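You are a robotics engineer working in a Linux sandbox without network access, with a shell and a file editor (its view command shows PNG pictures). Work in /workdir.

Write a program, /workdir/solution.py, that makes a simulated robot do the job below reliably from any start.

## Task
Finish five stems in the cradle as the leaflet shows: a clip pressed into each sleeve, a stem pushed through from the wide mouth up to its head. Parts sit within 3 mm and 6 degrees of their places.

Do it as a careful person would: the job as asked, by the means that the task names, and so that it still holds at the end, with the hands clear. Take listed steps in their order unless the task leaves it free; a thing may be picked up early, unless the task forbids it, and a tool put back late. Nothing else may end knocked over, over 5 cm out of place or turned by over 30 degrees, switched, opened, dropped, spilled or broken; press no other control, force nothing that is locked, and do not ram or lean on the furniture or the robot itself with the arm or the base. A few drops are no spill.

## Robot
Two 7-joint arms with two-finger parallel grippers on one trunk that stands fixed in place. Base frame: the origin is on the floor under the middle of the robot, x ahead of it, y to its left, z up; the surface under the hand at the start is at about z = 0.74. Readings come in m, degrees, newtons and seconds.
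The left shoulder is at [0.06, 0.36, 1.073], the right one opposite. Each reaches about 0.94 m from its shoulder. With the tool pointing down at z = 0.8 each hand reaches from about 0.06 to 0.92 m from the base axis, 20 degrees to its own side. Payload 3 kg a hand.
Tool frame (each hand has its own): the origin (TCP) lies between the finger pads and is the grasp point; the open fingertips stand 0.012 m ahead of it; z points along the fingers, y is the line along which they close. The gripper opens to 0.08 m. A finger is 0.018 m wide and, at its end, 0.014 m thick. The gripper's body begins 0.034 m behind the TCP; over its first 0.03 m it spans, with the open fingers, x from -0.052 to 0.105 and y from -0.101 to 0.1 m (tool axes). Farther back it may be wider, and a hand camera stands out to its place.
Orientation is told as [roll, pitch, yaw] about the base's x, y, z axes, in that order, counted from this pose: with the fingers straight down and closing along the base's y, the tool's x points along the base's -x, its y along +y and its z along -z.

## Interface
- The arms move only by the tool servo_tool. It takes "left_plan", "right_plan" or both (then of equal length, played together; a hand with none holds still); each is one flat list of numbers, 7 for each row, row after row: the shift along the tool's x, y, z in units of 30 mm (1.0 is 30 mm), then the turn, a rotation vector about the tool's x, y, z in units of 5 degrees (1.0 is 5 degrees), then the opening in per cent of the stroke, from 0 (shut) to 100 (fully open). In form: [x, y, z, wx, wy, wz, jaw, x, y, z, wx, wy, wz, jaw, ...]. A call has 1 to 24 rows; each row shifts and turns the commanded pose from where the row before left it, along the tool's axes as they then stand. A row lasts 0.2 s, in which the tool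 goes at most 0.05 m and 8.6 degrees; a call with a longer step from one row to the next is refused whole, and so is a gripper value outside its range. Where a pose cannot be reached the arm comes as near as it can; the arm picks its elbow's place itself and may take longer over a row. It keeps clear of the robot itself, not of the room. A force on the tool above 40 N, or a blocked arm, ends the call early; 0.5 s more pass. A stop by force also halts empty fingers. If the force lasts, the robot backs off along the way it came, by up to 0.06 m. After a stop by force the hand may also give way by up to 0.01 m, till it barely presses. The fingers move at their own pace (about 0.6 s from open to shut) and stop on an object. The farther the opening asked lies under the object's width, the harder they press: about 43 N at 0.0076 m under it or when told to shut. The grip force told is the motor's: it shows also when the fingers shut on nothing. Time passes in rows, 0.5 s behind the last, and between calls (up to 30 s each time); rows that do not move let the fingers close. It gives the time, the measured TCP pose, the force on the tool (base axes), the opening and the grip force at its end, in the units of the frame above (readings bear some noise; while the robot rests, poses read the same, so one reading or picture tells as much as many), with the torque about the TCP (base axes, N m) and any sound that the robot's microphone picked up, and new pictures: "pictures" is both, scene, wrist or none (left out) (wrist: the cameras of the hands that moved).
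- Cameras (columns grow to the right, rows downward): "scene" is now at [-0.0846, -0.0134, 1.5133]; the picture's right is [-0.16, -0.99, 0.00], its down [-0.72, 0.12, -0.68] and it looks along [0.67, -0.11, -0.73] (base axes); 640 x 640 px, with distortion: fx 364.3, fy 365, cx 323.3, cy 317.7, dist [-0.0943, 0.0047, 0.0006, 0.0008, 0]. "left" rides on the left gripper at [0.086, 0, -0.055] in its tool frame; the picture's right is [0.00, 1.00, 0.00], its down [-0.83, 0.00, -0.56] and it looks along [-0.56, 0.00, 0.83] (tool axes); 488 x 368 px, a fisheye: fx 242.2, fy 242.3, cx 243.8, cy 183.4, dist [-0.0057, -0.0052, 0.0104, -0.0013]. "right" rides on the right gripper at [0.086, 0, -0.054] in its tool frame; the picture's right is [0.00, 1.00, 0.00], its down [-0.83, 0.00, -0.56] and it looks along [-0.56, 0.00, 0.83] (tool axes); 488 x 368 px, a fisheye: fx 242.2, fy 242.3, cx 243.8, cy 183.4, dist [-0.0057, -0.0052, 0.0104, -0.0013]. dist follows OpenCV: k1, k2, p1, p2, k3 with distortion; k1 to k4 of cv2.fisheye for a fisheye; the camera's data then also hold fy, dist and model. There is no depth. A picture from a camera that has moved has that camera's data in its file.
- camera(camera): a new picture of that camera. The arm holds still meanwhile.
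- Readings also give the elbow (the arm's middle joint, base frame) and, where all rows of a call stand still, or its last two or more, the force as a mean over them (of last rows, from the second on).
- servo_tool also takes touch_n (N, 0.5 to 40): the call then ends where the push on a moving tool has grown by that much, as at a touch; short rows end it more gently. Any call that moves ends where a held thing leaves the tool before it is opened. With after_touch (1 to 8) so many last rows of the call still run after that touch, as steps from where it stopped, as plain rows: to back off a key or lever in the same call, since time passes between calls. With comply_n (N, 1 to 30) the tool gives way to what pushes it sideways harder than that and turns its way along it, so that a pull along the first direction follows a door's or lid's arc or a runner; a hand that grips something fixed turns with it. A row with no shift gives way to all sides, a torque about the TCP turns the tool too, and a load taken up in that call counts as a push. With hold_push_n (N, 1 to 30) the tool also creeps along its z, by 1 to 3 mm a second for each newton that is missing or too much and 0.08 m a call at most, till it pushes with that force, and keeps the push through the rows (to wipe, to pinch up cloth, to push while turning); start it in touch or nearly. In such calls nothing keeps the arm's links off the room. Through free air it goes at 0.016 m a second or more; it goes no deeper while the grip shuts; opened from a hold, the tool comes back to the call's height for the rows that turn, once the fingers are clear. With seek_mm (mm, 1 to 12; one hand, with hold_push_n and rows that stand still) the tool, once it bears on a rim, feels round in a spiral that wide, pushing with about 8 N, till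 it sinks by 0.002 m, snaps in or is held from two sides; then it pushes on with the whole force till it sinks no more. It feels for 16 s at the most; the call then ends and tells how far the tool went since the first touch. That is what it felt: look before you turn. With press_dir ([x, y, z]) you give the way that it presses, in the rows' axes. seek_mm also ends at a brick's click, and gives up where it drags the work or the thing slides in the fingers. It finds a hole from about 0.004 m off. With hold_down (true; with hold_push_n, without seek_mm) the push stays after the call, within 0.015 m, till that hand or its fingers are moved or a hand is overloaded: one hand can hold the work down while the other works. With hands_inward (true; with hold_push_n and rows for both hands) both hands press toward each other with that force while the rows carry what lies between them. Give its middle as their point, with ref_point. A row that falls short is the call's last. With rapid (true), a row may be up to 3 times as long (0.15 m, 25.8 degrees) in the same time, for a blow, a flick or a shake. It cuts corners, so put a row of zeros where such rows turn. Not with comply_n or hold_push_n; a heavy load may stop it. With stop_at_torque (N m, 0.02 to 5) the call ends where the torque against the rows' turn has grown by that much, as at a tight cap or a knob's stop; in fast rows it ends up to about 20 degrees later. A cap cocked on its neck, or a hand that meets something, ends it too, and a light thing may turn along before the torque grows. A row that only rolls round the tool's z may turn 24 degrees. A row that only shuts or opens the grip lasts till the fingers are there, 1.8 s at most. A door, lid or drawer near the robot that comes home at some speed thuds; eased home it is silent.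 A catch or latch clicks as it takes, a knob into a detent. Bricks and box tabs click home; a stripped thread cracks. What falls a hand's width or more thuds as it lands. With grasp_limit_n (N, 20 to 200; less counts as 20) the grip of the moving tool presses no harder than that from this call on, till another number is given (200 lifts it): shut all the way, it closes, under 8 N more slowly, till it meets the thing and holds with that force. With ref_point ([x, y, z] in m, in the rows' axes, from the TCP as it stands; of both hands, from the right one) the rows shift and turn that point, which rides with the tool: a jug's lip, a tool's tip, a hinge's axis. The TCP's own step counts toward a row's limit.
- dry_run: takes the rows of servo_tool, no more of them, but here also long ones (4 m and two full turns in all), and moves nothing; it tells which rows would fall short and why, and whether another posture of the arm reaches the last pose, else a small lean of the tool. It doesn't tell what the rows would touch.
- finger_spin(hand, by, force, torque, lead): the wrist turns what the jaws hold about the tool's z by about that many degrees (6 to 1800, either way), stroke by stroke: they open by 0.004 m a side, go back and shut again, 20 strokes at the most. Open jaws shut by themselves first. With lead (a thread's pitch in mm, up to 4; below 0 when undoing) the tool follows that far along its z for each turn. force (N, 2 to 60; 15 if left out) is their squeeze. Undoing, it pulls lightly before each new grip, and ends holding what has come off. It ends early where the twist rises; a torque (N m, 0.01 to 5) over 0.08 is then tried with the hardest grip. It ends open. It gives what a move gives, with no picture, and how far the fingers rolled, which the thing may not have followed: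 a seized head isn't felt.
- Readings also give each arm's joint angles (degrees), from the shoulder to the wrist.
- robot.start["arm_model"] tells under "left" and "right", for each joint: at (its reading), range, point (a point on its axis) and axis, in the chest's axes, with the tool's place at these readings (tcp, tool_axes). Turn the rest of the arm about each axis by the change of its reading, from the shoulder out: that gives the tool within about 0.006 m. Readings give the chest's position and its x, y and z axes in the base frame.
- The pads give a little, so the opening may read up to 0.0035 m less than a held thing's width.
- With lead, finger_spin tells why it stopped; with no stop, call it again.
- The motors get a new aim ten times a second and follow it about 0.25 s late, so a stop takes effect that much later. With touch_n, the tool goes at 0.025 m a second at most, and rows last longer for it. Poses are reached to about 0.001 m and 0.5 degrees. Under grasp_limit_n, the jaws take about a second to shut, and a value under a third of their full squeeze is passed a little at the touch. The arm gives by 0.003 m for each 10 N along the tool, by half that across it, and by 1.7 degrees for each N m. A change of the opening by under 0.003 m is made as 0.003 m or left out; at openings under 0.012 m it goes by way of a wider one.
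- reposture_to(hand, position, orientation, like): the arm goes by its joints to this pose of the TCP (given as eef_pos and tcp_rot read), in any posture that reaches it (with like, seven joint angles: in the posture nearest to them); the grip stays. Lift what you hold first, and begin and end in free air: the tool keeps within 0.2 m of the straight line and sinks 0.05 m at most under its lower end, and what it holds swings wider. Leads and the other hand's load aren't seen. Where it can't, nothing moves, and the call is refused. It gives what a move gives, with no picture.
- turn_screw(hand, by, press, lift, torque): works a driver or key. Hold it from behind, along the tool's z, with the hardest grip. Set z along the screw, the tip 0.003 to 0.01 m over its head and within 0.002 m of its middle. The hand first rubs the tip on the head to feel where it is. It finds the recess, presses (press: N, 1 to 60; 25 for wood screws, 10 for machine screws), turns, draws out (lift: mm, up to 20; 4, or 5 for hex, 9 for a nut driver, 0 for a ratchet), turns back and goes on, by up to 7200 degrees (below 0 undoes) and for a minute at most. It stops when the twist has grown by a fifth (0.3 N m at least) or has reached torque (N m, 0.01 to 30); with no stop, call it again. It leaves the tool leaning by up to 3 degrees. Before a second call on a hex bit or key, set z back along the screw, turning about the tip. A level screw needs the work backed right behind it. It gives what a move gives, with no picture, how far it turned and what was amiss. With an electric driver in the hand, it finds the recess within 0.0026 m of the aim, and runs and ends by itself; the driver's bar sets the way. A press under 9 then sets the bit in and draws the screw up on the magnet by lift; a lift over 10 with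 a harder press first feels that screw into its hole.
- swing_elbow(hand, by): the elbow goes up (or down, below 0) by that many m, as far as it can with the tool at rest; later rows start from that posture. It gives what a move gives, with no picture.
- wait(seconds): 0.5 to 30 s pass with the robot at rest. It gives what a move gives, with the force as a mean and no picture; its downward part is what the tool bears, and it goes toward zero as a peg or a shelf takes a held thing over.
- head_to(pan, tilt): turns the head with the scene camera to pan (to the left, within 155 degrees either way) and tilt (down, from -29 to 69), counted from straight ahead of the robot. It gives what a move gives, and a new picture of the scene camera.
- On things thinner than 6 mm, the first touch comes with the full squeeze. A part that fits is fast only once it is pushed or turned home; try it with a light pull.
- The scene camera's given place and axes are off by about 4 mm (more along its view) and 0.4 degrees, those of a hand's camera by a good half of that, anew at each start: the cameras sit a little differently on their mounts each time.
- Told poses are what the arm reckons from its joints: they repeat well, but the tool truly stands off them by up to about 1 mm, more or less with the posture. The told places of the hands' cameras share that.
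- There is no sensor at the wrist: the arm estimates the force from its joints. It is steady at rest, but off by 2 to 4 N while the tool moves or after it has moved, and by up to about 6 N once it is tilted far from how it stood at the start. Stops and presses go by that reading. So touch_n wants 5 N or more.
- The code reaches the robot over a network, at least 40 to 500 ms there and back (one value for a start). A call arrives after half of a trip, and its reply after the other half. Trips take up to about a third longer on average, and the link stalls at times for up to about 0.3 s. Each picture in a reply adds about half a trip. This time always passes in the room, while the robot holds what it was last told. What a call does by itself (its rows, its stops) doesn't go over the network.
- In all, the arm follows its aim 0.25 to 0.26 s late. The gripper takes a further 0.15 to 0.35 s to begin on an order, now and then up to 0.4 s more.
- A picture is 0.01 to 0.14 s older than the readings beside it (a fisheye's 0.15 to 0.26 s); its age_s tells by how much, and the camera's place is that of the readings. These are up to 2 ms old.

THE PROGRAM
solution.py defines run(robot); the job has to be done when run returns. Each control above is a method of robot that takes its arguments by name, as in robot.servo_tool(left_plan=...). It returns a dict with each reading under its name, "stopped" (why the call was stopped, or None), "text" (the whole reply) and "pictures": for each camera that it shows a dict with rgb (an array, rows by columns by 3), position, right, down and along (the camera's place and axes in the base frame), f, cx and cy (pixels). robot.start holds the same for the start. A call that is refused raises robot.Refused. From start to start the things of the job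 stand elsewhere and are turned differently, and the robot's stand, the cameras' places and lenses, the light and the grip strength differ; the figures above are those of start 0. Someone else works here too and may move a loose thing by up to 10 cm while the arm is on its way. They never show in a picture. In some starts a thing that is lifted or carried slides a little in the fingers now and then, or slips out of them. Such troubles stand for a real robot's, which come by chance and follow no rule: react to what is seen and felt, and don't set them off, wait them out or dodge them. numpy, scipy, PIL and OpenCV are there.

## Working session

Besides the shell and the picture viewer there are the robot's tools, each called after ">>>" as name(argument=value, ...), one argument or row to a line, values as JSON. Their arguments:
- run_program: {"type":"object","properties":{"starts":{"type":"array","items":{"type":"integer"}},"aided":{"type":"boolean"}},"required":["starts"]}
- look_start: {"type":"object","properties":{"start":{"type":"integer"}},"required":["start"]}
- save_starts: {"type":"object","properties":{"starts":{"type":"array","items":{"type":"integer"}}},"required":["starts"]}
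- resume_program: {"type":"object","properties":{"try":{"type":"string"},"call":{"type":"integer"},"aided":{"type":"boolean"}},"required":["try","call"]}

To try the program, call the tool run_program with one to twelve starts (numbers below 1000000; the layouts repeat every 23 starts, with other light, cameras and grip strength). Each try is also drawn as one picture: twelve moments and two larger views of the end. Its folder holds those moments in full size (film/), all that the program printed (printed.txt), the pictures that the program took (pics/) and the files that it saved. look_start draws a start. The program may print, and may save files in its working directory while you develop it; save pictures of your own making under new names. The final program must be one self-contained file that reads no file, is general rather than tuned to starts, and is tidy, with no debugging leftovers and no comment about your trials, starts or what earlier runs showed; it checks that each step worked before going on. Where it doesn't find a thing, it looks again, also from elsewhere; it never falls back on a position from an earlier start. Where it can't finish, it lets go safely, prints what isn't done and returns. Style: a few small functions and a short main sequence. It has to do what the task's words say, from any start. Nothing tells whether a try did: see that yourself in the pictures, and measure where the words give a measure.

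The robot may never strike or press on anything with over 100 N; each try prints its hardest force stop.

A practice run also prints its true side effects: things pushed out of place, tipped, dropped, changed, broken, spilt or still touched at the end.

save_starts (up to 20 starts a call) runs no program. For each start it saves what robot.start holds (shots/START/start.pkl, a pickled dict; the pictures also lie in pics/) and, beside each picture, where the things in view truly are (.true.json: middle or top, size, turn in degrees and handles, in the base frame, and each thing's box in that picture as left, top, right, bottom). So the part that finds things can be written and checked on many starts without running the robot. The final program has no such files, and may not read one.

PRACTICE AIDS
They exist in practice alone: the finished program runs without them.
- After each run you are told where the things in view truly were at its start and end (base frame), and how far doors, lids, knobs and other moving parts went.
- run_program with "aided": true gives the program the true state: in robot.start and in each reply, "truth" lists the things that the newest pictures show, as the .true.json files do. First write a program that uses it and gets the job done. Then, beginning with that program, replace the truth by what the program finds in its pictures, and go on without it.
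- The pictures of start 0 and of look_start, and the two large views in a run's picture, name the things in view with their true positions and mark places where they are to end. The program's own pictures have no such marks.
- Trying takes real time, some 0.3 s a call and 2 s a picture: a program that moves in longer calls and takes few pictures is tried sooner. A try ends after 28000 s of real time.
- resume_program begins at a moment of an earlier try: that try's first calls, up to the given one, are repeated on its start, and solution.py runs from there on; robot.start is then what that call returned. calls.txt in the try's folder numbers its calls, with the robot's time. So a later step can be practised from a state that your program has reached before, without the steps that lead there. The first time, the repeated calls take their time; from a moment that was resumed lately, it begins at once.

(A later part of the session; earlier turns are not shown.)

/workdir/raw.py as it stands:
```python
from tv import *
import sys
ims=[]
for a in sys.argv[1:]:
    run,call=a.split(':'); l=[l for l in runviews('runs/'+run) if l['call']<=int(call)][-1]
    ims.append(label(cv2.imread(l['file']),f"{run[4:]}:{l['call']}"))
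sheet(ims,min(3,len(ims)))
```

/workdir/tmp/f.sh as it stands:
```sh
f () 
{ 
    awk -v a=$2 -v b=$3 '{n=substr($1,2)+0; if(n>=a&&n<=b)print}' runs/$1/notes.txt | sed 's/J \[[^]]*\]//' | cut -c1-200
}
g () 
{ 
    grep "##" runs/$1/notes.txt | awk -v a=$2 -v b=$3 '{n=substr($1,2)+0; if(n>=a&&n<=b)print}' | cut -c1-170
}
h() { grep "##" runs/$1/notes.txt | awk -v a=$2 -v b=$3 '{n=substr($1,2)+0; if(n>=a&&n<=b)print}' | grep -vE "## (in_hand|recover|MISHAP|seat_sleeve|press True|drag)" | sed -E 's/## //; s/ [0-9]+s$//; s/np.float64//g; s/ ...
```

```bash
cd /workdir; cp -r src tmp/src_055; . tmp/f.sh; f 055_start44 478 535 | cut -c1-220
```

```text
[478] l 1 [864.7  45.  802.1] [  0.3  29.9 165.2] F [-1.2 -0.3  2.5] gap 0.0  {'touch_n': 6}  
[479] l 3 [864.7  44.9 801. ] [  0.3  30.  165.3] F [-0.2  0.   5.7] gap 0.0    
[479] ## steady [864.7  44.9 801. ] [-194.9   30.     0. ] 13s
[480] r 3 [ 864.5 -233.8  783.3] [-18.6 -13.2  95.1] F [-0.1 -1.2  0.5] gap 10.8    
[481] r 2 [ 863.3 -234.3  783.6] [-18.6 -13.2  95.1] F [-1.7  0.4 -0.6] gap 10.8    
[482] r 14 [ 855.8 -210.4  780.4] [-18.6 -13.2  95.1] F [ 0.  -1.6  1.2] gap 10.8  {'touch_n': 7}  
[483] r 2 [ 856.7 -210.2  781.6] [-18.6 -13.2  95.1] F [-0.4  0.1  2.4] gap 10.8    
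[484] r 24 [ 855.6 -158.9  782.2] [-18.6 -13.2  95.1] F [-1.7 -1.   1.5] gap 10.8  {'touch_n': 7}  
[485] r 13 [ 855.1 -130.8  782.3] [-18.6 -13.2  95.2] F [0.1 1.3 2.9] gap 10.8  {'touch_n': 7}  
[485] ## feed True [39.7  2.3  0.5] 16s
[485] ## enter True 29s
[486] r 4 [ 858.2 -130.5  781. ] [-18.6 -13.2  95.5] F [-1.6  1.1  1.6] gap 10.8    
[487] l 2 [863.8  45.3 817.8] [  0.3  29.9 165.2] F [ 0.5 -0.7  2.8] gap 0.0    
[488] l 21 [ 480.2  539.4 1019.2] [   0.2   -0.4 -146.7] F [ 1.8 -0.4  0.2] gap 0.0    
[488] ## thread head [-114.5    0.3   -0.5] 77s
[489] r 2 [859.2 -75.3 779.3] [-18.6 -13.3  95.4] F [ 0.3 -0.7  1. ] gap 10.8  {'touch_n': 7}  
[490] r 2 [857.8 -75.5 779.8] [-18.6 -13.2  95.4] F [-0.1  0.   1.1] gap 10.8    
[491] r 2 [858.8 -75.3 779.7] [-18.6 -13.2  95.4] F [-1.2  0.7  0.3] gap 10.8    
[492] r 9 [858.6 -57.7 779.8] [-18.6 -13.2  95.5] F [-2.  -1.2  1.3] gap 10.8  {'touch_n': 7}  
[492] ## push_on head [-41.7  -0.2  -1.7] 15s
[493] r 1 [858.6 -57.8 779.8] [-18.6 -13.2  95.4] F [-1.9 -1.1  1.2] gap 16.8    
[494] r 4 [851.2 -63.9 802.8] [-18.7 -13.2  95.4] F [ 0.1  0.4 -0.9] gap 16.8    
[495] r 13 [807.1 -12.6 816.4] [  0.   20.1 149.9] F [-0.4  0.   1.5] gap 79.9    
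[496] r 1 [807.2 -12.6 811.5] [  0.   20.  149.8] F [ 0.  -0.3  1.8] gap 79.9  {'touch_n': 8}  
[497] r 2 [807.2 -12.7 811.4] [  0.   20.  149.8] F [ 0.  -0.2  1.7] gap 79.9    
[498] ## sight_head short 41.2 flat True mid [860.8  45.1 775.5] 89.8 s0.60 true [861.  44. 774.] y90.0 t0 z[0.77, 0.778] sleeve [860.  34. 776.] y90.0 t0 z[0.767, 0.784] 8s
[499] r 8 [843.9 -76.2 817.2] [   0.4   35.1 -179.7] F [0.6 0.3 1.2] gap 17.8    
[500] r 2 [845.2 -76.2 817.1] [  0.4  35.1 179.9] F [-0.1  0.7  0.6] gap 0.0    
[501] r 1 [844.9 -76.1 789.5] [  0.4  35.1 179.8] F [-2.8  1.7  2.3] gap 0.0  {'touch_n': 6}  
[502] r 1 [845.4 -76.2 780.5] [  0.4  35.1 179.9] F [0.1 0.  0.6] gap 0.0  {'touch_n': 6}  
[503] r 2 [845.5 -33.9 780.1] [  0.6  35.  179.7] F [1.2 0.3 2.2] gap 0.0  {'touch_n': 6} stopped in row 2 (right hand): the force on the tool changed by as much as was asked; the commanded pose now l
[504] r 1 [845.6 -36.3 780.3] [ -0.1  34.9 179.8] F [-0.3  0.7  0.2] gap 0.0    
[505] r 3 [845.5 -36.9 804.1] [  0.   34.9 179.9] F [-1.6 -0.7  1.8] gap 0.0    
[506] r 5 [798.8  -0.9 816.2] [  -0.3   20.1 -179.6] F [ 0.2 -0.3  1.3] gap 79.9    
[507] r 1 [798.5  -1.1 811.6] [  -0.3   20.1 -179.7] F [0.2 0.2 0.1] gap 79.9  {'touch_n': 8}  
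[508] r 2 [798.3  -1.2 811.2] [  -0.3   20.1 -179.7] F [ 0.3  0.2 -0.1] gap 79.9    
[509] ## sight_head short 6.4 flat False mid [860.9  80.1 775.5] 89.9 s0.74 true [861.  79. 774.] y90.0 t45 z[0.767, 0.781] sleeve [860.  34. 776.] y90.0 t0 z[0.767, 0.784] 6s
[510] r 5 [845.  -41.3 817.5] [  -0.5   35.2 -179.9] F [-0.5  0.6  2.4] gap 30.8    
[511] r 1 [844.8 -41.6 788.9] [  -0.5   35.2 -179.9] F [-0.7 -1.1  3.7] gap 0.0  {'touch_n': 6}  
[512] r 1 [844.8 -41.7 779.8] [  -0.5   35.1 -179.9] F [1.4 1.  1.6] gap 0.0  {'touch_n': 6}  
[513] r 2 [845.  -41.7 780.2] [  -0.6   35.2 -179.9] F [1.3 1.2 2. ] gap 0.0    
[514] r 1 [845.7 -34.3 780.4] [  -0.6   35.2 -180. ] F [-0.5  0.6  1.2] gap 0.0  {'touch_n': 6} stopped in row 1 (right hand): the force on the tool changed by as much as was asked; the commanded pose
[515] r 1 [844.9 -36.5 780.4] [  -0.6   35.2 -179.9] F [-0.3  0.6  1.4] gap 0.0    
[516] r 3 [844.7 -36.7 804.8] [  -0.5   35.2 -179.9] F [ 0.7 -0.4  1.6] gap 0.0    
[517] r 5 [798.6  -0.  816.6] [   0.2   20.1 -179.9] F [-0.2  2.7  0.6] gap 79.9    
[518] r 1 [799.   -0.  811.5] [   0.2   20.1 -179.9] F [ 0.3 -0.5  1.6] gap 79.9  {'touch_n': 8}  
[519] r 2 [798.9  -0.  811.5] [   0.2   20.1 -179.9] F [ 0.3 -0.5  1.6] gap 79.9    
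[520] ## sight_head short 4.9 flat False mid [861.3  81.6 775.5] 89.9 s0.67 true [861.  81. 774.] y90.0 t45 z[0.767, 0.781] sleeve [860.  34. 776.] y90.0 t0 z[0.767, 0.784] 6s
[521] r 5 [845.1 -39.4 817.4] [  0.1  34.8 179.9] F [-0.4  0.7  1.8] gap 30.9    
[522] r 1 [845.1 -39.4 789.3] [  0.1  34.7 179.8] F [0.6 0.6 2.1] gap 0.0  {'touch_n': 6}  
[523] r 1 [845.5 -39.4 780.5] [  0.1  34.7 179.8] F [-1.   0.6  0.8] gap 0.0  {'touch_n': 6}  
[524] r 1 [844.9 -33.9 780.3] [  0.1  34.7 179.7] F [-2.4 -1.4  1.8] gap 0.0  {'touch_n': 6} stopped in row 1 (right hand): the force on the tool changed by as much as was asked; the commanded pose no
[525] r 1 [844.5 -36.  779.9] [  0.1  34.7 179.8] F [-2.3 -1.7  1.6] gap 0.0    
[526] r 3 [844.2 -36.4 804.2] [  0.1  34.6 179.8] F [0.3 0.5 2.4] gap 0.0    
[527] r 5 [798.3  -0.5 815.9] [  -0.1   20.3 -179.7] F [-1.3  0.3  1. ] gap 79.8    
[528] r 1 [798.5  -0.8 811.3] [  -0.1   20.4 -179.7] F [1.4 0.1 1.7] gap 79.8  {'touch_n': 8}  
[529] r 2 [798.4  -0.8 811. ] [  -0.1   20.3 -179.7] F [1.4 0.1 1.6] gap 79.8    
[530] ## sight_head short 5.0 flat False mid [861.3  81.4 775.5] 89.5 s0.68 true [861.  81. 774.] y89.0 t45 z[0.767, 0.781] sleeve [860.  34. 776.] y89.0 t0 z[0.767, 0.784] 6s
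[531] r 21 [ 479.8 -540.4 1018.9] [ -0.1   0.1 146.8] F [-1.1 -0.9  0.5] gap 79.8    
[532] l 19 [718.4  30.5 881.5] [   0.1   19.7 -150. ] F [-0.2  2.3  1.4] gap 79.9    
[533] l 2 [718.7  30.5 881.2] [   0.2   19.7 -149.9] F [0.1 1.6 1.5] gap 79.9    
[535] l 19 [ 480.1  539.6 1019.7] [   0.3   -0.4 -146.5] F [ 0.8 -0.5  0.3] gap 79.9    
[535] ## END bare sleeve [860  34 776] y89 t0 | [815  34 776] y90 t0 | [770  34 776] y90 t0 | [725  34 776] y90 t0 | [680  34 776] y90 t0
[535] ## END roller clip [860  36 784] y89 t0 | [815  36 784] y90 t0 | [770  36 784] y90 t0 | [725  36 784] y90 t0 | [680  36 784] y91 t0
[535] ## END bare stem [861  81 774] y89 t45 | [ 762 -402  744] y0 t0 | [ 761 -436  744] y-1 t0 | [ 761 -473  744] y0 t0 | [ 759 -507  744] y0 t0
[535] ## real 1300
```

```bash
cd /workdir; . tmp/f.sh; f 055_start35 655 708 | cut -c1-220
```

```text
[655] l 2 [ 598.8 -143.7  806.4] [ -0.1  49.9 179.7] F [ 0.6  0.6 -4.5] gap 79.9    
[656] ## sight_tip [ 725.5 -147.6  749.9] [ 730.4 -121.9  749.9] felt [ 724.4 -140.5  774.8] head [ 724.8 -343.5  775.2] true none | [ 725. -245.  761.] y90.0 t6 z[0.747, 0.775] | [725. -66. 776.] y90
[657] l 17 [725.  -64.5 814.2] [  0.    0.1 -89.8] F [ 0.1 -0.4 -3.1] gap 0.0    
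[658] l 1 [725.3 -64.6 808.9] [  0.    0.1 -89.9] F [ 0.  -1.3 -2.7] gap 0.0  {'touch_n': 6}  
[659] l 1 [725.3 -64.4 798.9] [  0.    0.1 -89.9] F [-0.1 -1.6 -2.9] gap 0.0  {'touch_n': 6}  
[660] l 2 [725.2 -64.4 799. ] [  0.    0.1 -89.9] F [ 0.  -1.5 -3. ] gap 0.0    
[661] l 2 [725.2 -64.3 800.1] [  0.    0.1 -89.9] F [-0.2 -1.1 -3.2] gap 0.0    
[662] l 2 [724.4 -64.3 799.7] [  0.    0.1 -89.9] F [ 0.7 -1.5 -3.2] gap 0.0    
[663] l 3 [725.2 -64.5 798.6] [  0.1   0.  -89.9] F [-0.2 -0.2  1.7] gap 0.0    
[663] ## steady [725.2 -64.5 798.6] [-90.   0.   0.] 16s
[664] r 4 [ 718.7 -328.4  782.6] [  0.2 -14.4  90.1] F [ 1.4 -0.5  1.3] gap 10.2    
[665] r 2 [ 718.6 -328.1  781.5] [  0.2 -14.4  90.1] F [ 1.5 -0.2  1.8] gap 10.2    
[666] r 14 [ 725.9 -304.6  784.3] [  0.2 -14.4  90.1] F [ 0.9  0.1 -0.3] gap 10.2  {'touch_n': 7}  
[667] r 24 [ 725.1 -253.1  785.2] [  0.2 -14.4  90.1] F [ 0.  -1.1  0. ] gap 10.2  {'touch_n': 7}  
[668] r 13 [ 725.1 -224.2  786. ] [  0.2 -14.4  90.1] F [ 1.1 -1.  -0.9] gap 10.2  {'touch_n': 7}  
[668] ## feed True [40.6 -0.8  1. ] 18s
[668] ## enter True 30s
[669] r 3 [ 725.2 -224.2  784.3] [  0.2 -14.5  90.1] F [ 1.4 -0.6 -0.3] gap 10.2    
[670] l 2 [724.  -64.  815.3] [  0.    0.1 -89.9] F [-0.2 -1.2 -1.2] gap 0.0    
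[671] l 21 [ 480.5  540.9 1019.6] [  0.    0.  -89.9] F [-0.3 -1.5 -1. ] gap 0.0    
[671] ## thread head [-107.4   -0.1   -0.8] 82s
[672] r 3 [ 725.4 -142.9  784.5] [  0.2 -14.4  90.1] F [ 1.4 -1.3  0.8] gap 10.5  {'touch_n': 7} stopped in row 3 (right hand): the force on the tool changed by as much as was asked; the commanded pos
[673] r 2 [ 724.7 -131.4  784.5] [  0.2 -14.4  90.1] F [ 2.1 -2.5  0.7] gap 10.5    
[674] r 2 [ 724.9 -131.6  784.5] [  0.2 -14.4  90.1] F [ 2.4 -2.3 -0.2] gap 10.5    
[675] r 2 [ 724.7 -130.8  784.6] [  0.2 -14.4  90.1] F [ 2.6 -2.3 -0.2] gap 10.5    
[676] r 9 [ 725.7 -120.3  785.6] [  0.2 -14.4  90.1] F [-0.8 -1.9  1.4] gap 10.5  {'touch_n': 7} stopped in row 9 (right hand): the force on the tool changed by as much as was asked; the commanded pos
[676] ## push_on head [-3.6 -0.7  0.5] 20s
[677] r 1 [ 725.3 -119.8  784.3] [  0.2 -14.5  90.1] F [-1.3 -0.8  0.5] gap 16.7    
[678] r 4 [ 725.  -126.   808.4] [  0.1 -14.5  90.1] F [-0.4 -2.3  0.5] gap 16.7    
[679] r 8 [727.7 -40.3 815.1] [-0.1 20.1 90.2] F [ 0.9  0.5 -1. ] gap 79.9    
[680] r 1 [727.4 -39.8 806.5] [-0.1 20.1 90.3] F [0.6 2.  0.4] gap 79.9  {'touch_n': 8}  
[681] r 2 [727.5 -39.9 806.7] [-0.1 20.1 90.3] F [0.6 2.  0.2] gap 79.9    
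[682] ## sight_head short 6.9 flat True mid [725.3 -19.  775.5] 90.2 s0.56 true [725. -19. 778.] y90.0 t3 z[0.769, 0.787] sleeve [725. -61. 778.] y90.0 t3 z[0.767, 0.788] 7s
[683] r 15 [ 709.4 -140.4  815.3] [   0.1   35.2 -179.6] F [1.2 1.4 0.6] gap 0.0    
[684] r 1 [ 709.1 -140.2  789.6] [   0.1   35.3 -179.6] F [1.1 0.9 2.3] gap 0.0  {'touch_n': 6}  
[685] r 2 [ 710.1 -140.2  789.5] [   0.1   35.2 -179.6] F [0.3 0.9 1.8] gap 0.0    
[686] r 1 [ 710.2 -140.6  780. ] [   0.1   35.3 -179.6] F [0.5 1.6 2.8] gap 0.0  {'touch_n': 6}  
[687] r 1 [ 709.8 -126.2  779.8] [   0.1   35.2 -179.6] F [0.  0.5 1.9] gap 0.0  {'touch_n': 6}  
[688] r 1 [ 709.3 -128.9  778.7] [   0.1   35.3 -179.6] F [0.5 1.3 2. ] gap 0.0    
[689] r 3 [ 709.2 -129.   803. ] [   0.1   35.2 -179.6] F [0.4 1.8 0.5] gap 0.0    
[690] r 5 [660.6 -97.8 814.4] [  -0.1   20.4 -180. ] F [-1.3  1.   1.6] gap 79.9    
[691] r 1 [660.8 -97.8 806.6] [  -0.1   20.4 -180. ] F [-0.2  0.9  2.1] gap 79.9  {'touch_n': 8}  
[692] r 2 [660.8 -97.8 806.6] [ -0.1  20.4 180. ] F [-0.2  0.9  2. ] gap 79.9    
[694] r 4 [659.9 -97.6 826.8] [ -0.2  20.4 180. ] F [-0.4  0.4  1.5] gap 79.9    
[695] r 2 [659.9 -97.6 826.5] [ -0.1  20.4 180. ] F [-0.3  0.4  1.4] gap 79.9    
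[697] r 5 [660.2 -97.5 877.3] [  -0.1   20.4 -180. ] F [ 0.7  0.5 -1. ] gap 79.9    
[698] r 2 [660.2 -97.6 877.2] [ -0.1  20.4 180. ] F [ 0.7  0.6 -1.1] gap 79.9    
[700] r 5 [660.3 -97.6 814.6] [  -0.1   20.2 -180. ] F [0.3 1.2 1.8] gap 79.9    
[701] r 1 [660.7 -97.6 807.2] [ -0.1  20.2 180. ] F [0.4 1.3 1.7] gap 79.9  {'touch_n': 8}  
[702] r 2 [660.6 -97.8 806.7] [  -0.1   20.2 -180. ] F [0.6 1.3 1.6] gap 79.9    
[704] r 17 [ 478.6 -540.6 1018.1] [ -0.1   0.2 146.7] F [1.4 2.7 0.5] gap 79.9    
[705] r 19 [714.6  -1.6 870.8] [  0.2  20.1 150.2] F [-0.1  0.3 -0.7] gap 79.9    
[706] r 2 [714.5  -2.  870.8] [  0.2  20.1 150.2] F [ 0.   0.4 -0.4] gap 79.9    
[708] r 19 [ 479.  -540.1 1017.8] [  0.    0.  146.9] F [-0.7  2.  -1.4] gap 79.9    
[708] ## END bare sleeve [860 -66 776] y90 t0 | [815 -66 776] y90 t0 | [770 -66 776] y90 t0 | [725 -61 778] y90 t3 | [680 -66 776] y90 t0
[708] ## END roller clip [860 -64 784] y90 t0 | [815 -64 784] y90 t0 | [770 -64 784] y90 t0 | [725 -59 786] y91 t3 | [680 -64 784] y90 t0
[708] ## END bare stem [861 -15 774] y90 t0 | [ 820 -617  744] y3 t0 | [814 -15 774] y90 t0 | [770 -16 774] y90 t0 | [725 -10 777] y90 t0
[708] ## real 1881
```

```bash
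cd /workdir; . tmp/f.sh; h 055_start28 0 2000 | grep -vE "^\[[0-9]+\] (plan|take True)" | awk '{n=substr($1,2)+0; if(n>380)print}' | cut -c1-150 | head -120
```

```text
[385] press_clip snap [770. 32.2 775.5]
[392] GONE clip [783.5 14.9 765.5] 0.24
[396] clip [658.6 262.3 742.5] 169 s0.68 err [0.6 -0.7 0.5] -0 t0 left
[416] press_clip snap [725. 32.3 775.5]
[431] check_sleeves [[0.9, -0.9], [1.3, -0.7], [1.4, 0.1], [0.8, -0.1], [0.7, -0.8]]
[439] choose_stem n5 mid [665.6 -300.6 755. ] -3.9 s0.75 level True true [666 -157 755] y2 t0 | [666 -193 755] y0 t0 | [665 -
[459] set_aside True
[466] choose_stem n6 mid [665.8 -265.3 755. ] -1.8 s0.75 level True true [666 -157 755] y2 t0 | [666 -193 755] y0 t0 | [665 -
[478] set_aside True
[485] choose_stem n6 mid [666.8 -229.4 755. ] -0.8 s0.74 level True true [666 -157 755] y2 t0 | [666 -193 755] y0 t0 | [665 -
[497] set_aside True
[504] choose_stem n7 mid [666.3 -193.4 755. ] 0.3 s0.72 level True true [666 -157 755] y2 t0 | [666 -193 755] y0 t0 | [759 -4
[504] set_aside False
[511] choose_stem n7 mid [666.2 -192.5 755. ] 0.2 s0.74 level True true [666 -157 755] y2 t0 | [666 -193 755] y0 t0 | [759 -4
[511] set_aside False
[518] choose_stem n7 mid [666. -192.4 755. ] 0.2 s0.72 level True true [666 -157 755] y2 t0 | [666 -193 755] y0 t0 | [759 -40
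[518] set_aside False
[525] choose_stem n7 mid [665.9 -192.7 755. ] 0.3 s0.75 level True true [666 -157 755] y2 t0 | [666 -193 755] y0 t0 | [759 -4
[525] set_aside False
[532] choose_stem n7 mid [665.9 -192.3 755. ] 0.2 s0.71 level True true [666 -157 755] y2 t0 | [666 -193 755] y0 t0 | [759 -4
[532] set_aside False
[539] choose_stem n7 mid [666.3 -192.4 755. ] 0.3 s0.76 level True true [666 -157 755] y2 t0 | [666 -193 755] y0 t0 | [759 -4
[539] set_aside False
[546] choose_stem n7 mid [666.2 -192. 755. ] 0.2 s0.71 level True true [666 -157 755] y2 t0 | [666 -193 755] y0 t0 | [759 -40
[546] set_aside False
[553] choose_stem n7 mid [666.1 -192.4 755. ] 0.2 s0.76 level True true [666 -157 755] y2 t0 | [666 -193 755] y0 t0 | [759 -4
[553] set_aside False
[560] choose_stem n7 mid [677.6 -155.8 755. ] 2.2 s0.66 level True true [666 -157 755] y2 t0 | [666 -193 755] y0 t0 | [759 -4
[560] set_aside False
[567] choose_stem n7 mid [666.4 -192.7 755. ] 0.3 s0.76 level True true [666 -157 755] y2 t0 | [666 -193 755] y0 t0 | [759 -4
[567] set_aside False
[574] choose_stem n7 mid [666.5 -192. 755. ] 0.2 s0.66 level True true [666 -157 755] y2 t0 | [666 -193 755] y0 t0 | [759 -40
[586] set_aside True
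[589] choose_stem n6 NONE true [666 -157 755] y2 t0 | [760 -367 744] y0 t0 | [759 -402 744] y0 t0 | [760 -436 744] y0 t0 | [7
[596] choose_stem n7 mid [666.4 -157.8 755. ] 2.2 s0.74 level True true [666 -157 755] y2 t0 | [760 -367 744] y0 t0 | [759 -4
[609] set_aside True
[616] choose_stem n5 mid [761.1 -436.7 744. ] 0.7 s0.67 level True true [760 -367 744] y0 t0 | [759 -402 744] y0 t0 | [760 -4
[623] fetch_stem 9.3 [90.1 -7. -18. ] short 60
[628] swing_stem True
[635] sight_tip [863. -40.9 775.4] [858. -19.1 773.7] felt [860.7 -40.8 775.4] head [860.9 -243.8 775.6] true [862. -366. 743
[639] steady [865.3 44.4 800.7] [-194.9 30. 0. ]
[655] feed True [41.7 -0.6 -0.9]
[655] enter True
[658] thread head [-112. -0. -0.5]
[660] push_on head [-57.2 0. -1.3]
[665] sight_head short 59.4 flat False mid [861.5 28.1 775.5] 90.2 s0.62 true [860. 28. 774.] y90.0 t37 z[0.767, 0.781] sleev
[681] swing_stem False
[683] put_back 
[705] check_sleeves [None, [1.6, -0.4], [1.4, 0.1], [0.8, 0.1], [1.0, -0.4]]
[714] sight_perch sleeve astray [859. 4.3 775.5] 89 s0.57 err [-0. 0.3 -2.5] -0 t60 dip 0 from s0.49
[714] sleeve astray [859. 4.3 775.5] 89 s0.57 err [-0. 0.3 -2.5] -0 t60 left
[736] sight_perch sleeve on its left [590.7 221.8 747.9] -1 s0.65 err [0.7 -0.2 -0.1] -0 t0 dip 0.0 from s0.65
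[736] sleeve on its left [590.7 221.8 747.9] -1 s0.65 err [0.7 -0.2 -0.1] -0 t0 left
[765] sight_perch sleeve on its right [590.6 221.5 747.9] -0 s0.56 err [-0.4 0.5 -1.1] -0 t42 dip 0 from s0.56
[765] sleeve on its right [590.6 221.5 747.9] -0 s0.56 err [-0.4 0.5 -1.1] -0 t42 left
[795] GONE sleeve [590.6 221.5 747.9] 0.56
[810] GONE sleeve [589.5 222.5 747.9] 0.64
[820] sight_perch sleeve on its right [589.8 222.5 747.9] -0 s0.61 err [-0.2 0.5 -0.1] -0 t0 dip 0 from s0.64
[820] sleeve on its right [589.8 222.5 747.9] -0 s0.61 err [-0.2 0.5 -0.1] -0 t0 left
[845] sight_perch sleeve on its left [589.8 223.4 747.9] -1 s0.55 err [-0.2 1.4 -1.1] 0 t42 dip 0 from s0.53
[845] sleeve on its left [589.8 223.4 747.9] -1 s0.55 err [-0.2 1.4 -1.1] 0 t42 left
[875] GONE sleeve [589.8 223.4 747.9] 0.55
[886] sight_perch sleeve on its left [589.4 221.2 747.9] -1 s0.63 err [-0.6 1.2 -0.1] -0 t0 dip 0 from s0.67
[886] sleeve on its left [589.4 221.2 747.9] -1 s0.63 err [-0.6 1.2 -0.1] -0 t0 left
[940] sight_perch sleeve on its right [590. 219.5 747.9] -1 s0.52 err [0. 0.5 -1.1] -0 t42 dip 0 from s0.55
[940] sleeve on its right [590. 219.5 747.9] -1 s0.52 err [0. 0.5 -1.1] -0 t42 left
[967] sight_perch sleeve on its left [590.4 220.5 747.9] -2 s0.62 err [-0.6 0.5 -0.1] 0 t0 dip 0 from s0.66
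[967] sleeve on its left [590.4 220.5 747.9] -2 s0.62 err [-0.6 0.5 -0.1] 0 t0 left
[990] sight_perch sleeve on its right [590.8 220.7 747.9] -1 s0.54 err [-0.2 0.7 -1.1] -0 t42 dip 0 from s0.55
[990] sleeve on its right [590.8 220.7 747.9] -1 s0.54 err [-0.2 0.7 -1.1] -0 t42 left
[1015] sight_perch sleeve on its right [590.9 222.9 747.9] -2 s0.63 err [-0.1 0.9 -0.1] -0 t0 dip 0 from s0.66
[1015] sleeve on its right [590.9 222.9 747.9] -2 s0.63 err [-0.1 0.9 -0.1] -0 t0 left
[1040] sight_perch sleeve on its left [591.4 222.9 747.9] -2 s0.57 err [-0.6 0.9 -1.1] -0 t42 dip 0 from s0.58
[1040] sleeve on its left [591.4 222.9 747.9] -2 s0.57 err [-0.6 0.9 -1.1] -0 t42 left
[1064] sight_perch sleeve on its right [590.8 221.6 747.9] -2 s0.61 err [-0.2 0.6 -0.1] -0 t0 dip 0 from s0.65
[1064] sleeve on its right [590.8 221.6 747.9] -2 s0.61 err [-0.2 0.6 -0.1] -0 t0 left
[1091] sight_perch sleeve on its left [591.4 222.5 747.9] -2 s0.57 err [-0.6 0.5 -1.1] -0 t42 dip 0 from s0.58
[1091] sleeve on its left [591.4 222.5 747.9] -2 s0.57 err [-0.6 0.5 -1.1] -0 t42 left
[1114] sight_perch sleeve on its right [591.1 221.2 747.9] -2 s0.62 err [-0.9 0.2 -0.1] -0 t0 dip 0 from s0.67
[1114] sleeve on its right [591.1 221.2 747.9] -2 s0.62 err [-0.9 0.2 -0.1] -0 t0 left
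[1140] sight_perch sleeve on its left [591.4 221.8 747.9] -3 s0.57 err [-0.6 0.8 -1.1] -1 t42 dip 0 from s0.60
[1140] sleeve on its left [591.4 221.8 747.9] -3 s0.57 err [-0.6 0.8 -1.1] -1 t42 left
[1186] sight_perch sleeve on its right [591.7 220.8 747.9] -2 s0.60 err [-0.3 0.8 -0.1] -0 t0 dip 0 from s0.63
[1186] sleeve on its right [591.7 220.8 747.9] -2 s0.60 err [-0.3 0.8 -0.1] -0 t0 left
[1215] sight_perch sleeve on its left [592.1 221. 747.9] -2 s0.57 err [0.1 1. -1.1] -0 t42 dip 0 from s0.58
[1215] sleeve on its left [592.1 221. 747.9] -2 s0.57 err [0.1 1. -1.1] -0 t42 left
[1237] sight_perch sleeve on its right [591.9 219.2 747.9] -2 s0.62 err [-0.1 0.2 -0.1] -0 t0 dip 0 from s0.66
[1237] sleeve on its right [591.9 219.2 747.9] -2 s0.62 err [-0.1 0.2 -0.1] -0 t0 left
[1263] sight_perch sleeve on its left [591.7 219.6 747.9] -2 s0.56 err [-0.3 0.6 -1.1] -0 t42 dip 0 from s0.57
[1263] sleeve on its left [591.7 219.6 747.9] -2 s0.56 err [-0.3 0.6 -1.1] -0 t42 left
[1294] GONE sleeve [591.7 219.6 747.9] 0.56
[1304] sight_perch sleeve on its right [592. 218. 747.9] -2 s0.61 err [0. 1. -0.1] -0 t0 dip 0 from s0.65
[1304] sleeve on its right [592. 218. 747.9] -2 s0.61 err [0. 1. -0.1] -0 t0 left
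[1330] sight_perch sleeve on its left [592.1 218.7 747.9] -3 s0.57 err [0.1 0.7 -1.1] 0 t42 dip 0 from s0.58
[1330] sleeve on its left [592.1 218.7 747.9] -3 s0.57 err [0.1 0.7 -1.1] 0 t42 left
[1353] sight_perch sleeve on its right [591.6 217.6 747.9] -3 s0.61 err [-0.4 0.6 -0.1] 0 t0 dip 0 from s0.65
[1353] sleeve on its right [591.6 217.6 747.9] -3 s0.61 err [-0.4 0.6 -0.1] 0 t0 left
[1381] sight_perch sleeve on its left [591.6 218.7 747.9] -3 s0.57 err [-0.4 0.7 -1.1] 0 t42 dip 0 from s0.58
[1381] sleeve on its left [591.6 218.7 747.9] -3 s0.57 err [-0.4 0.7 -1.1] 0 t42 left
[1427] sight_perch sleeve on its right [592.1 217. 747.9] -3 s0.60 err [0.1 1. -0.1] 0 t0 dip 0 from s0.63
[1427] sleeve on its right [592.1 217. 747.9] -3 s0.60 err [0.1 1. -0.1] 0 t0 left
[1456] sight_perch sleeve on its left [592.5 218. 747.9] -3 s0.56 err [-0.5 1. -1.1] -0 t42 dip 0 from s0.57
[1456] sleeve on its left [592.5 218. 747.9] -3 s0.56 err [-0.5 1. -1.1] -0 t42 left
[1485] GONE sleeve [592.5 218. 747.9] 0.56
[1500] GONE sleeve [591.9 217.7 747.9] 0.64
[1513] sight_perch sleeve on its right [592.1 217.4 747.9] -3 s0.62 err [0.1 0.4 -0.1] 0 t0 dip 0 from s0.65
[1513] sleeve on its right [592.1 217.4 747.9] -3 s0.62 err [0.1 0.4 -0.1] 0 t0 left
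[1542] sight_perch sleeve on its left [592.4 218.8 747.9] -3 s0.55 err [-0.6 0.8 -1.1] -0 t42 dip 0 from s0.55
[1542] sleeve on its left [592.4 218.8 747.9] -3 s0.55 err [-0.6 0.8 -1.1] -0 t42 left
[1563] sight_perch sleeve [630.6 252.1 747.9] -90 s0.56 err [0.6 0.1 -1.1] -0 t42 dip 0 from s0.49
[1563] sleeve [630.6 252.1 747.9] -90 s0.56 err [0.6 0.1 -1.1] -0 t42 left
[1592] choose_stem n5 mid [762. -367.2 744. ] 0.4 s0.75 level True true [760 -367 744] y1 t0 | [759 -402 744] y0 t0 | [760 -4
[1602] fetch_stem 7.3 [89.9 -7. -18. ] short 60
[1609] swing_stem True
[1616] sight_tip [861.8 -41.1 774.3] [862.7 -19. 774.6] felt [860.1 -41. 774.7] head [860.3 -244. 775.6] true [861. -42. 774.
[1623] steady [864.8 44.6 800.7] [-195.1 30. 0. ]
[1635] feed True [39.3 -2.1 -0.5]
[1635] enter True
[1638] thread head [-114.1 0.1 -0.4]
[1640] push_on head [-57. -0.2 -1.6]
```

```bash
cd /workdir; . tmp/f.sh; f 055_start28 1625 1665 | cut -c1-200
```

```text
[1625] r 2 [ 854.1 -231.4  784.7] [-17.9  -6.9  92.6] F [ 1.  -1.7  1. ] gap 10.8    
[1626] r 2 [ 855.8 -231.9  783.1] [-17.9  -6.9  92.6] F [ 0.2 -0.9  1.5] gap 10.8    
[1627] r 2 [ 856.5 -233.1  784.6] [-17.9  -6.9  92.6] F [ 0.9 -0.2  0.7] gap 10.8    
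[1628] r 13 [ 858.7 -208.1  783.1] [-17.9  -6.9  92.6] F [ 0.7 -0.8  0.3] gap 10.8  {'touch_n': 7}  
[1629] r 2 [ 858.6 -209.3  784.5] [-17.9  -6.9  92.6] F [-0.4 -0.3  0.7] gap 10.8    
[1630] r 24 [ 858.8 -201.9  784.4] [-17.9  -6.8  92.6] F [ 0.2 -2.1  1.9] gap 10.8  {'touch_n': 7} stopped in row 7 (right hand): the force on the tool changed by as much as was asked; the commanded p
[1631] r 3 [ 859.9 -205.8  782.1] [-17.9  -7.1  92.6] F [ 0.1 -0.5  1.7] gap 10.8    
[1632] r 24 [ 860.3 -202.   782.4] [-17.9  -6.9  92.6] F [-0.1 -1.5  1. ] gap 10.8  {'touch_n': 7} stopped in row 6 (right hand): the force on the tool changed by as much as was asked; the commanded p
[1633] r 3 [ 859.7 -205.9  785.2] [-17.9  -6.9  92.6] F [ 1.3  0.2 -0.6] gap 10.8    
[1634] r 24 [ 859.4 -154.9  783.9] [-17.9  -6.9  92.6] F [ 0.6 -1.2  1.4] gap 10.8  {'touch_n': 7}  
[1635] r 12 [ 859.4 -129.5  784.2] [-17.9  -6.9  92.6] F [ 1.8 -0.5  0.2] gap 10.8  {'touch_n': 7}  
[1635] ## feed True [39.3 -2.1 -0.5] 24s
[1635] ## enter True 36s
[1636] r 4 [ 856.9 -129.5  784.7] [-17.9  -6.9  92.6] F [ 0.2 -1.6  1.3] gap 10.8    
[1637] l 2 [864.5  45.5 820.2] [  0.3  30.3 164.9] F [-0.2 -1.4 -0.6] gap 0.0    
[1638] l 21 [ 481.3  542.  1017.2] [   0.7    0.1 -147.2] F [ 0.4  0.3 -1.3] gap 0.0    
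[1638] ## thread head [-114.1    0.1   -0.4] 72s
[1639] r 1 [857.4 -89.8 783.4] [-17.9  -6.9  92.6] F [ 0.7 -1.4  1.7] gap 10.8  {'touch_n': 7}  
[1640] r 9 [857.3 -72.4 783.5] [-17.9  -6.9  92.6] F [ 0.7 -2.2  1.2] gap 10.8  {'touch_n': 7}  
[1640] ## push_on head [-57.   -0.2  -1.6] 8s
[1641] r 1 [857.2 -72.3 783.6] [-17.9  -6.9  92.6] F [ 0.6 -2.3  0.9] gap 16.8    
[1642] r 4 [849.5 -75.5 807.3] [-17.9  -6.9  92.6] F [ 0.4 -1.  -0.1] gap 16.8    
[1643] r 12 [806.  -28.9 815.7] [ -0.2  20.2 150.1] F [ 1.6 -1.1  0.6] gap 79.8    
[1644] r 2 [806.1 -28.9 815.8] [ -0.2  20.1 150.1] F [ 1.8 -0.8  0.5] gap 79.8    
[1646] r 7 [798.8  32.3 816.1] [  -0.2   20.2 -179.9] F [ 0.1 -1.7  1.2] gap 79.8    
[1647] r 2 [798.9  31.9 816.1] [ -0.2  20.2 180. ] F [ 0.2 -1.4  1.2] gap 79.8    
[1649] r 22 [ 478.4 -540.7 1018.5] [  0.   0. 147.] F [ 1.1 -0.2 -0.3] gap 79.8    
[1650] l 21 [865.8  47.6 813. ] [ -0.3  29.8 164.9] F [ 1.  -1.6 -2.1] gap 0.0    
[1651] l 2 [865.7  47.5 809. ] [ -0.3  29.8 164.9] F [ 0.9 -1.2 -1.5] gap 0.0    
[1652] l 2 [864.5  45.7 812.1] [ -0.3  29.8 164.9] F [-1.2 -0.8 -0.5] gap 0.0    
[1653] l 2 [864.5  44.6 812.9] [ -0.3  29.8 164.9] F [ 0.3 -0.7 -1.6] gap 0.0    
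[1654] l 1 [864.6  44.6 811.6] [ -0.3  29.8 164.9] F [-0.1 -0.9 -0.4] gap 0.0  {'touch_n': 6}  
[1655] l 1 [864.5  44.8 801.7] [ -0.3  29.8 164.9] F [-1.1 -2.2 -0.5] gap 0.0  {'touch_n': 6}  
[1656] l 2 [864.5  44.8 801.7] [ -0.3  29.8 164.9] F [-1.1 -2.5 -0.4] gap 0.0    
[1657] l 2 [864.6  44.6 802.8] [ -0.3  29.8 164.9] F [-1.3 -1.9 -1.8] gap 0.0    
[1658] l 2 [864.5  44.6 802.7] [ -0.3  29.8 164.9] F [-1.3 -1.9 -1.8] gap 0.0    
[1659] l 2 [864.5  44.7 801.6] [ -0.3  29.8 164.9] F [ 0.3 -1.8  0. ] gap 0.0    
[1660] l 3 [864.7  44.6 801.1] [ -0.3  30.  164.9] F [ 0.4 -0.7  3.4] gap 0.0    
[1660] ## steady [864.7  44.6 801.1] [-195.1   30.     0. ] 18s
[1661] l 11 [864.6  44.9 800.2] [ -0.3  29.9 164.9] F [ 0.2 -2.2  2. ] gap 0.0    
[1662] l 2 [863.9  45.4 818.6] [ -0.4  29.8 164.9] F [-0.7 -2.8 -1.5] gap 0.0    
[1662] ## set_upright  22s
[1663] l 6 [798.8 -40.2 834.6] [  0.2  19.8 165.2] F [-0.1 -0.5 -1.1] gap 80.0    
[1664] l 2 [798.7 -40.  834.2] [  0.2  19.7 165.2] F [-0.6  0.3 -1. ] gap 80.0    
```

```bash
cd /workdir; python raw.py 055_start44:498 055_start44:509 055_start28:665 055_start35:682 055_start35:693 055_start28:1645; for r in runs/055_*; do echo $r; grep -E "## (sight_head|fetch_stem)" $r/notes.txt | sed -E 's/.*fetch_stem ([0-9.]+) \[ *(.*)\] short (-?[0-9]+).*/| \2 s\3:/; s/.*sight_head short (-?[0-9.]+) flat (.).* (t[0-9]+) z.*sleeve.* (t[0-9]+) z.*/\1\2\3/' | sed -E 's/ +/ /g' | tr '\n' ' '; echo; done
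```

```text
runs/055_start25
| 90.1 -26. -18. s75: 81.8Tt3 0.8Tt0 | 90. -7. -12. s45: 42.7Tt0 0.8Tt0 | 90.1 -7. -4. s-0: 1.6Tt0 | 90. -7. 0. s-0: 1.2Tt0 | 90.1 -7. 0. s-0: 0.9Tt0 
runs/055_start26
| 90.4 -20. -18. s45: 42.1Tt0 1.3Tt0 | 90.4 -7. -4. s45: 42.6Tt0 1.5Tt0 | 90.3 -7. 0. s-0: 0.9Tt0 | 90.5 -7. 0. s-0: 1.1Tt0 | 90.1 -7. 0. s-0: 0.9Tt0 
runs/055_start28
| 90.1 -7. -18. s60: 59.4Ft37 | 89.9 -7. -18. s60: 
runs/055_start29
| 89.8 -20. -18. s45: 42.5Tt0 0.6Tt0 | 89.8 -26. -4. s-0: 0.9Tt0 | 90. -7. 0. s-0: 1.1Tt0 | 90.2 -7. 0. s-0: 0.6Tt0 | 90. -7. 0. s-0: 0.9Tt0 
runs/055_start34
| 89.6 -20. -16. s45: 43.1Tt0 0.9Tt0 | 90.1 -7. -4. s45: 42.4Tt0 1.3Tt0 | 90.1 -7. 0. s-0: 1.1Tt0 | 89.9 -7. 0. s-0: 0.8Tt0 | 90. -7. 0. s-0: 1.3Tt0 
runs/055_start35
| 90.2 -14. -8. s45: 41.8Tt0 0.8Tt0 | 90.2 -7. 0. s-0: 1.0Tt0 | 90. -7. 0. s-0: 1.2Tt0 | 90. -7. 0. s-0: 6.9Tt3 
runs/055_start36
| 90.1 -20. -16. s45: 43.1Tt0 1.0Tt0 | 90.1 -7. -4. s45: 43.2Tt0 0.6Tt0 | 90.1 -7. 0. s-0: 0.9Tt0 | 89.9 -7. 0. s-0: 0.9Tt0 | 90.1 -7. 0. s-0: 0.7Tt0 
runs/055_start41
| 90.3 -20. -18. s45: 42.4Tt0 2.8Tt0 1.0Tt0 | 90.2 -7. -4. s45: 43.8Tt0 1.7Tt0 | 90. -7. 0. s-0: 1.6Tt0 | 90. -7. 0. s-0: 1.0Tt0 | 90. -7. 0. s-0: 0.8Tt0 
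runs/055_start42
| 90.1 -20. -18. s45: 54.2Tt0 0.6Tt0 | 90.1 -7. -4. s45: 43.7Tt0 1.5Tt0 | 90.1 -7. 0. s-0: 1.2Tt0 | 89.9 0. 0. s-0: 1.2Tt0 | 89.9 0. 0. s-0: -1.1Tt0 
runs/055_start43
| 89.7 -26. -18. s75: 72.2Tt0 1.1Tt0 | 89.9 -7. -12. s45: 44.1Tt0 1.2Tt0 | 89.5 -7. -4. s-0: 1.2Tt0 | 89.7 -7. 0. s-0: 1.6Tt0 | 89.8 -7. 0. s-0: 1.2Tt0 
runs/055_start44
| 90.1 -14. -18. s45: 41.2Tt0 6.4Ft45 4.9Ft45 5.0Ft45 
runs/055_start45
| 90.1 -26. -18. s75: 83.9Tt3 0.9Tt0 | 90.1 -7. -12. s45: 45.9Tt0 1.6Tt0 | 89.9 -7. -4. s-0: 1.9Tt0 0.9Tt0 | 89.9 -7. 0. s-0: 1.5Tt0 | 89.8 -7. 0. s-0: 1.7Tt0 
```

View /workdir/tmp/m.png

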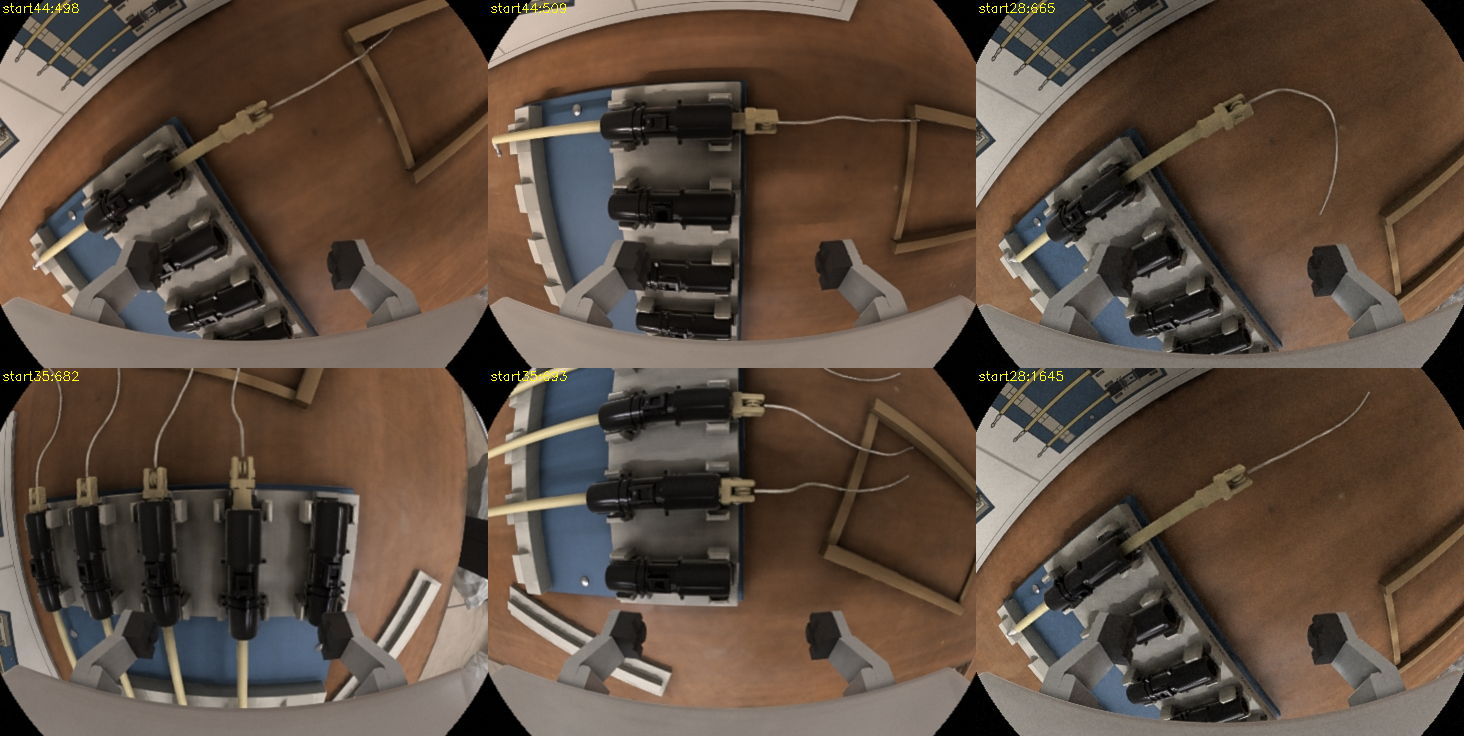

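```bash
cd /workdir; cat tv.py | head -60; ls runs/055_start28/cp* runs/055_start44/cp* runs/055_start35/cp*
```

```text
from dev import *
import time,types
exec(''.join(open(f).read() for f in ['src/a_geometry.py','src/b_vision.py']+(['src/c_find.py'] if os.path.exists('src/c_find.py') else [])))
np.set_printoptions(precision=1,suppress=True,linewidth=170)
OFFS=pickle.load(open('tmp/offs.pkl','rb'))
_st={}
def fakehand(s,name,gap,off=None):
    if s not in _st: _st[s]=pickle.load(open(f'shots/{s}/start.pkl','rb'))
    st=_st[s]; p=np.array(st[name+'_eef_pos'])*1000; R=turn('xyz',st[name+'_tcp_rot'])@FINGERS_DOWN
    cp,ca=camera_pose(st['pictures'][name])
    return types.SimpleNamespace(camera_place=R.T@(cp-p),camera_axes=ca@R,gap=gap,camera_offset=OFFS[s,name] if off is None else off)
def _view(pic,h,tcp=None):
    place,axes=camera_pose(pic)
    if tcp is None: tcp=place-axes.T@h.camera_axes@h.camera_place
    h.camera_place=h.camera_place+h.camera_offset
    return View(pic,h,tcp)
def mk(s,l,off=None): return _view(l['pic'],fakehand(s,l['hand'],l['gap'],off))
def truth(l,name): return [Thing(name,np.array(t['centre'])*1000,t['yaw']) for t in l['truth'] if t['name']==name]
def rv(l): return _view(loadpic(l['file']),types.SimpleNamespace(camera_place=l['camera_place'],camera_axes=l['camera_axes'],gap=l['gap'],camera_offset=l['offset']),l.get('tcp'))
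def patch(v,t,z,half=11,res=0.1,gamma=0.55):
    u=np.arange(-half,half,res); pl=t.at(level(-u,-u,0)); pl[...,2]=z
    im=cv2.remap(v.picture['rgb'],v.project(pl).astype(np.float32),None,cv2.INTER_CUBIC)[...,::-1]
    return (255*(im/255.)**gamma).astype(np.uint8).copy()
def sheet(ims,cols,out='tmp/m.png'):
    ims=list(ims)
    while len(ims)%cols: ims.append(ims[0]*0)
    cv2.imwrite(out,np.vstack([np.hstack(ims[i:i+cols]) for i in range(0,len(ims),cols)]))
def label(im,txt): cv2.putText(im,txt,(2,12),0,0.42,(0,255,255),1); return im
runs/055_start28/cp_103.txt
runs/055_start28/cp_131.txt
runs/055_start28/cp_150.txt
runs/055_start28/cp_1583.txt
runs/055_start28/cp_1706.txt
runs/055_start28/cp_222.txt
runs/055_start28/cp_250.txt
runs/055_start28/cp_290.txt
runs/055_start28/cp_319.txt
runs/055_start28/cp_33.txt
runs/055_start28/cp_359.txt
runs/055_start28/cp_385.txt
runs/055_start28/cp_416.txt
runs/055_start28/cp_431.txt
runs/055_start28/cp_705.txt
runs/055_start28/cp_74.txt
runs/055_start35/cp_124.txt
runs/055_start35/cp_154.txt
runs/055_start35/cp_179.txt
runs/055_start35/cp_215.txt
runs/055_start35/cp_236.txt
runs/055_start35/cp_259.txt
runs/055_start35/cp_284.txt
runs/055_start35/cp_33.txt
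runs/055_start35/cp_333.txt
runs/055_start35/cp_367.txt
runs/055_start35/cp_382.txt
runs/055_start35/cp_522.txt
runs/055_start35/cp_577.txt
runs/055_start35/cp_631.txt
runs/055_start35/cp_703.txt
runs/055_start35/cp_71.txt
runs/055_start44/cp_107.txt
runs/055_start44/cp_127.txt
runs/055_start44/cp_145.txt
runs/055_start44/cp_185.txt
runs/055_start44/cp_209.txt
runs/055_start44/cp_233.txt
runs/055_start44/cp_293.txt
runs/055_start44/cp_321.txt
runs/055_start44/cp_33.txt
runs/055_start44/cp_347.txt
runs/055_start44/cp_362.txt
runs/055_start44/cp_530.txt
runs/055_start44/cp_85.txt
```

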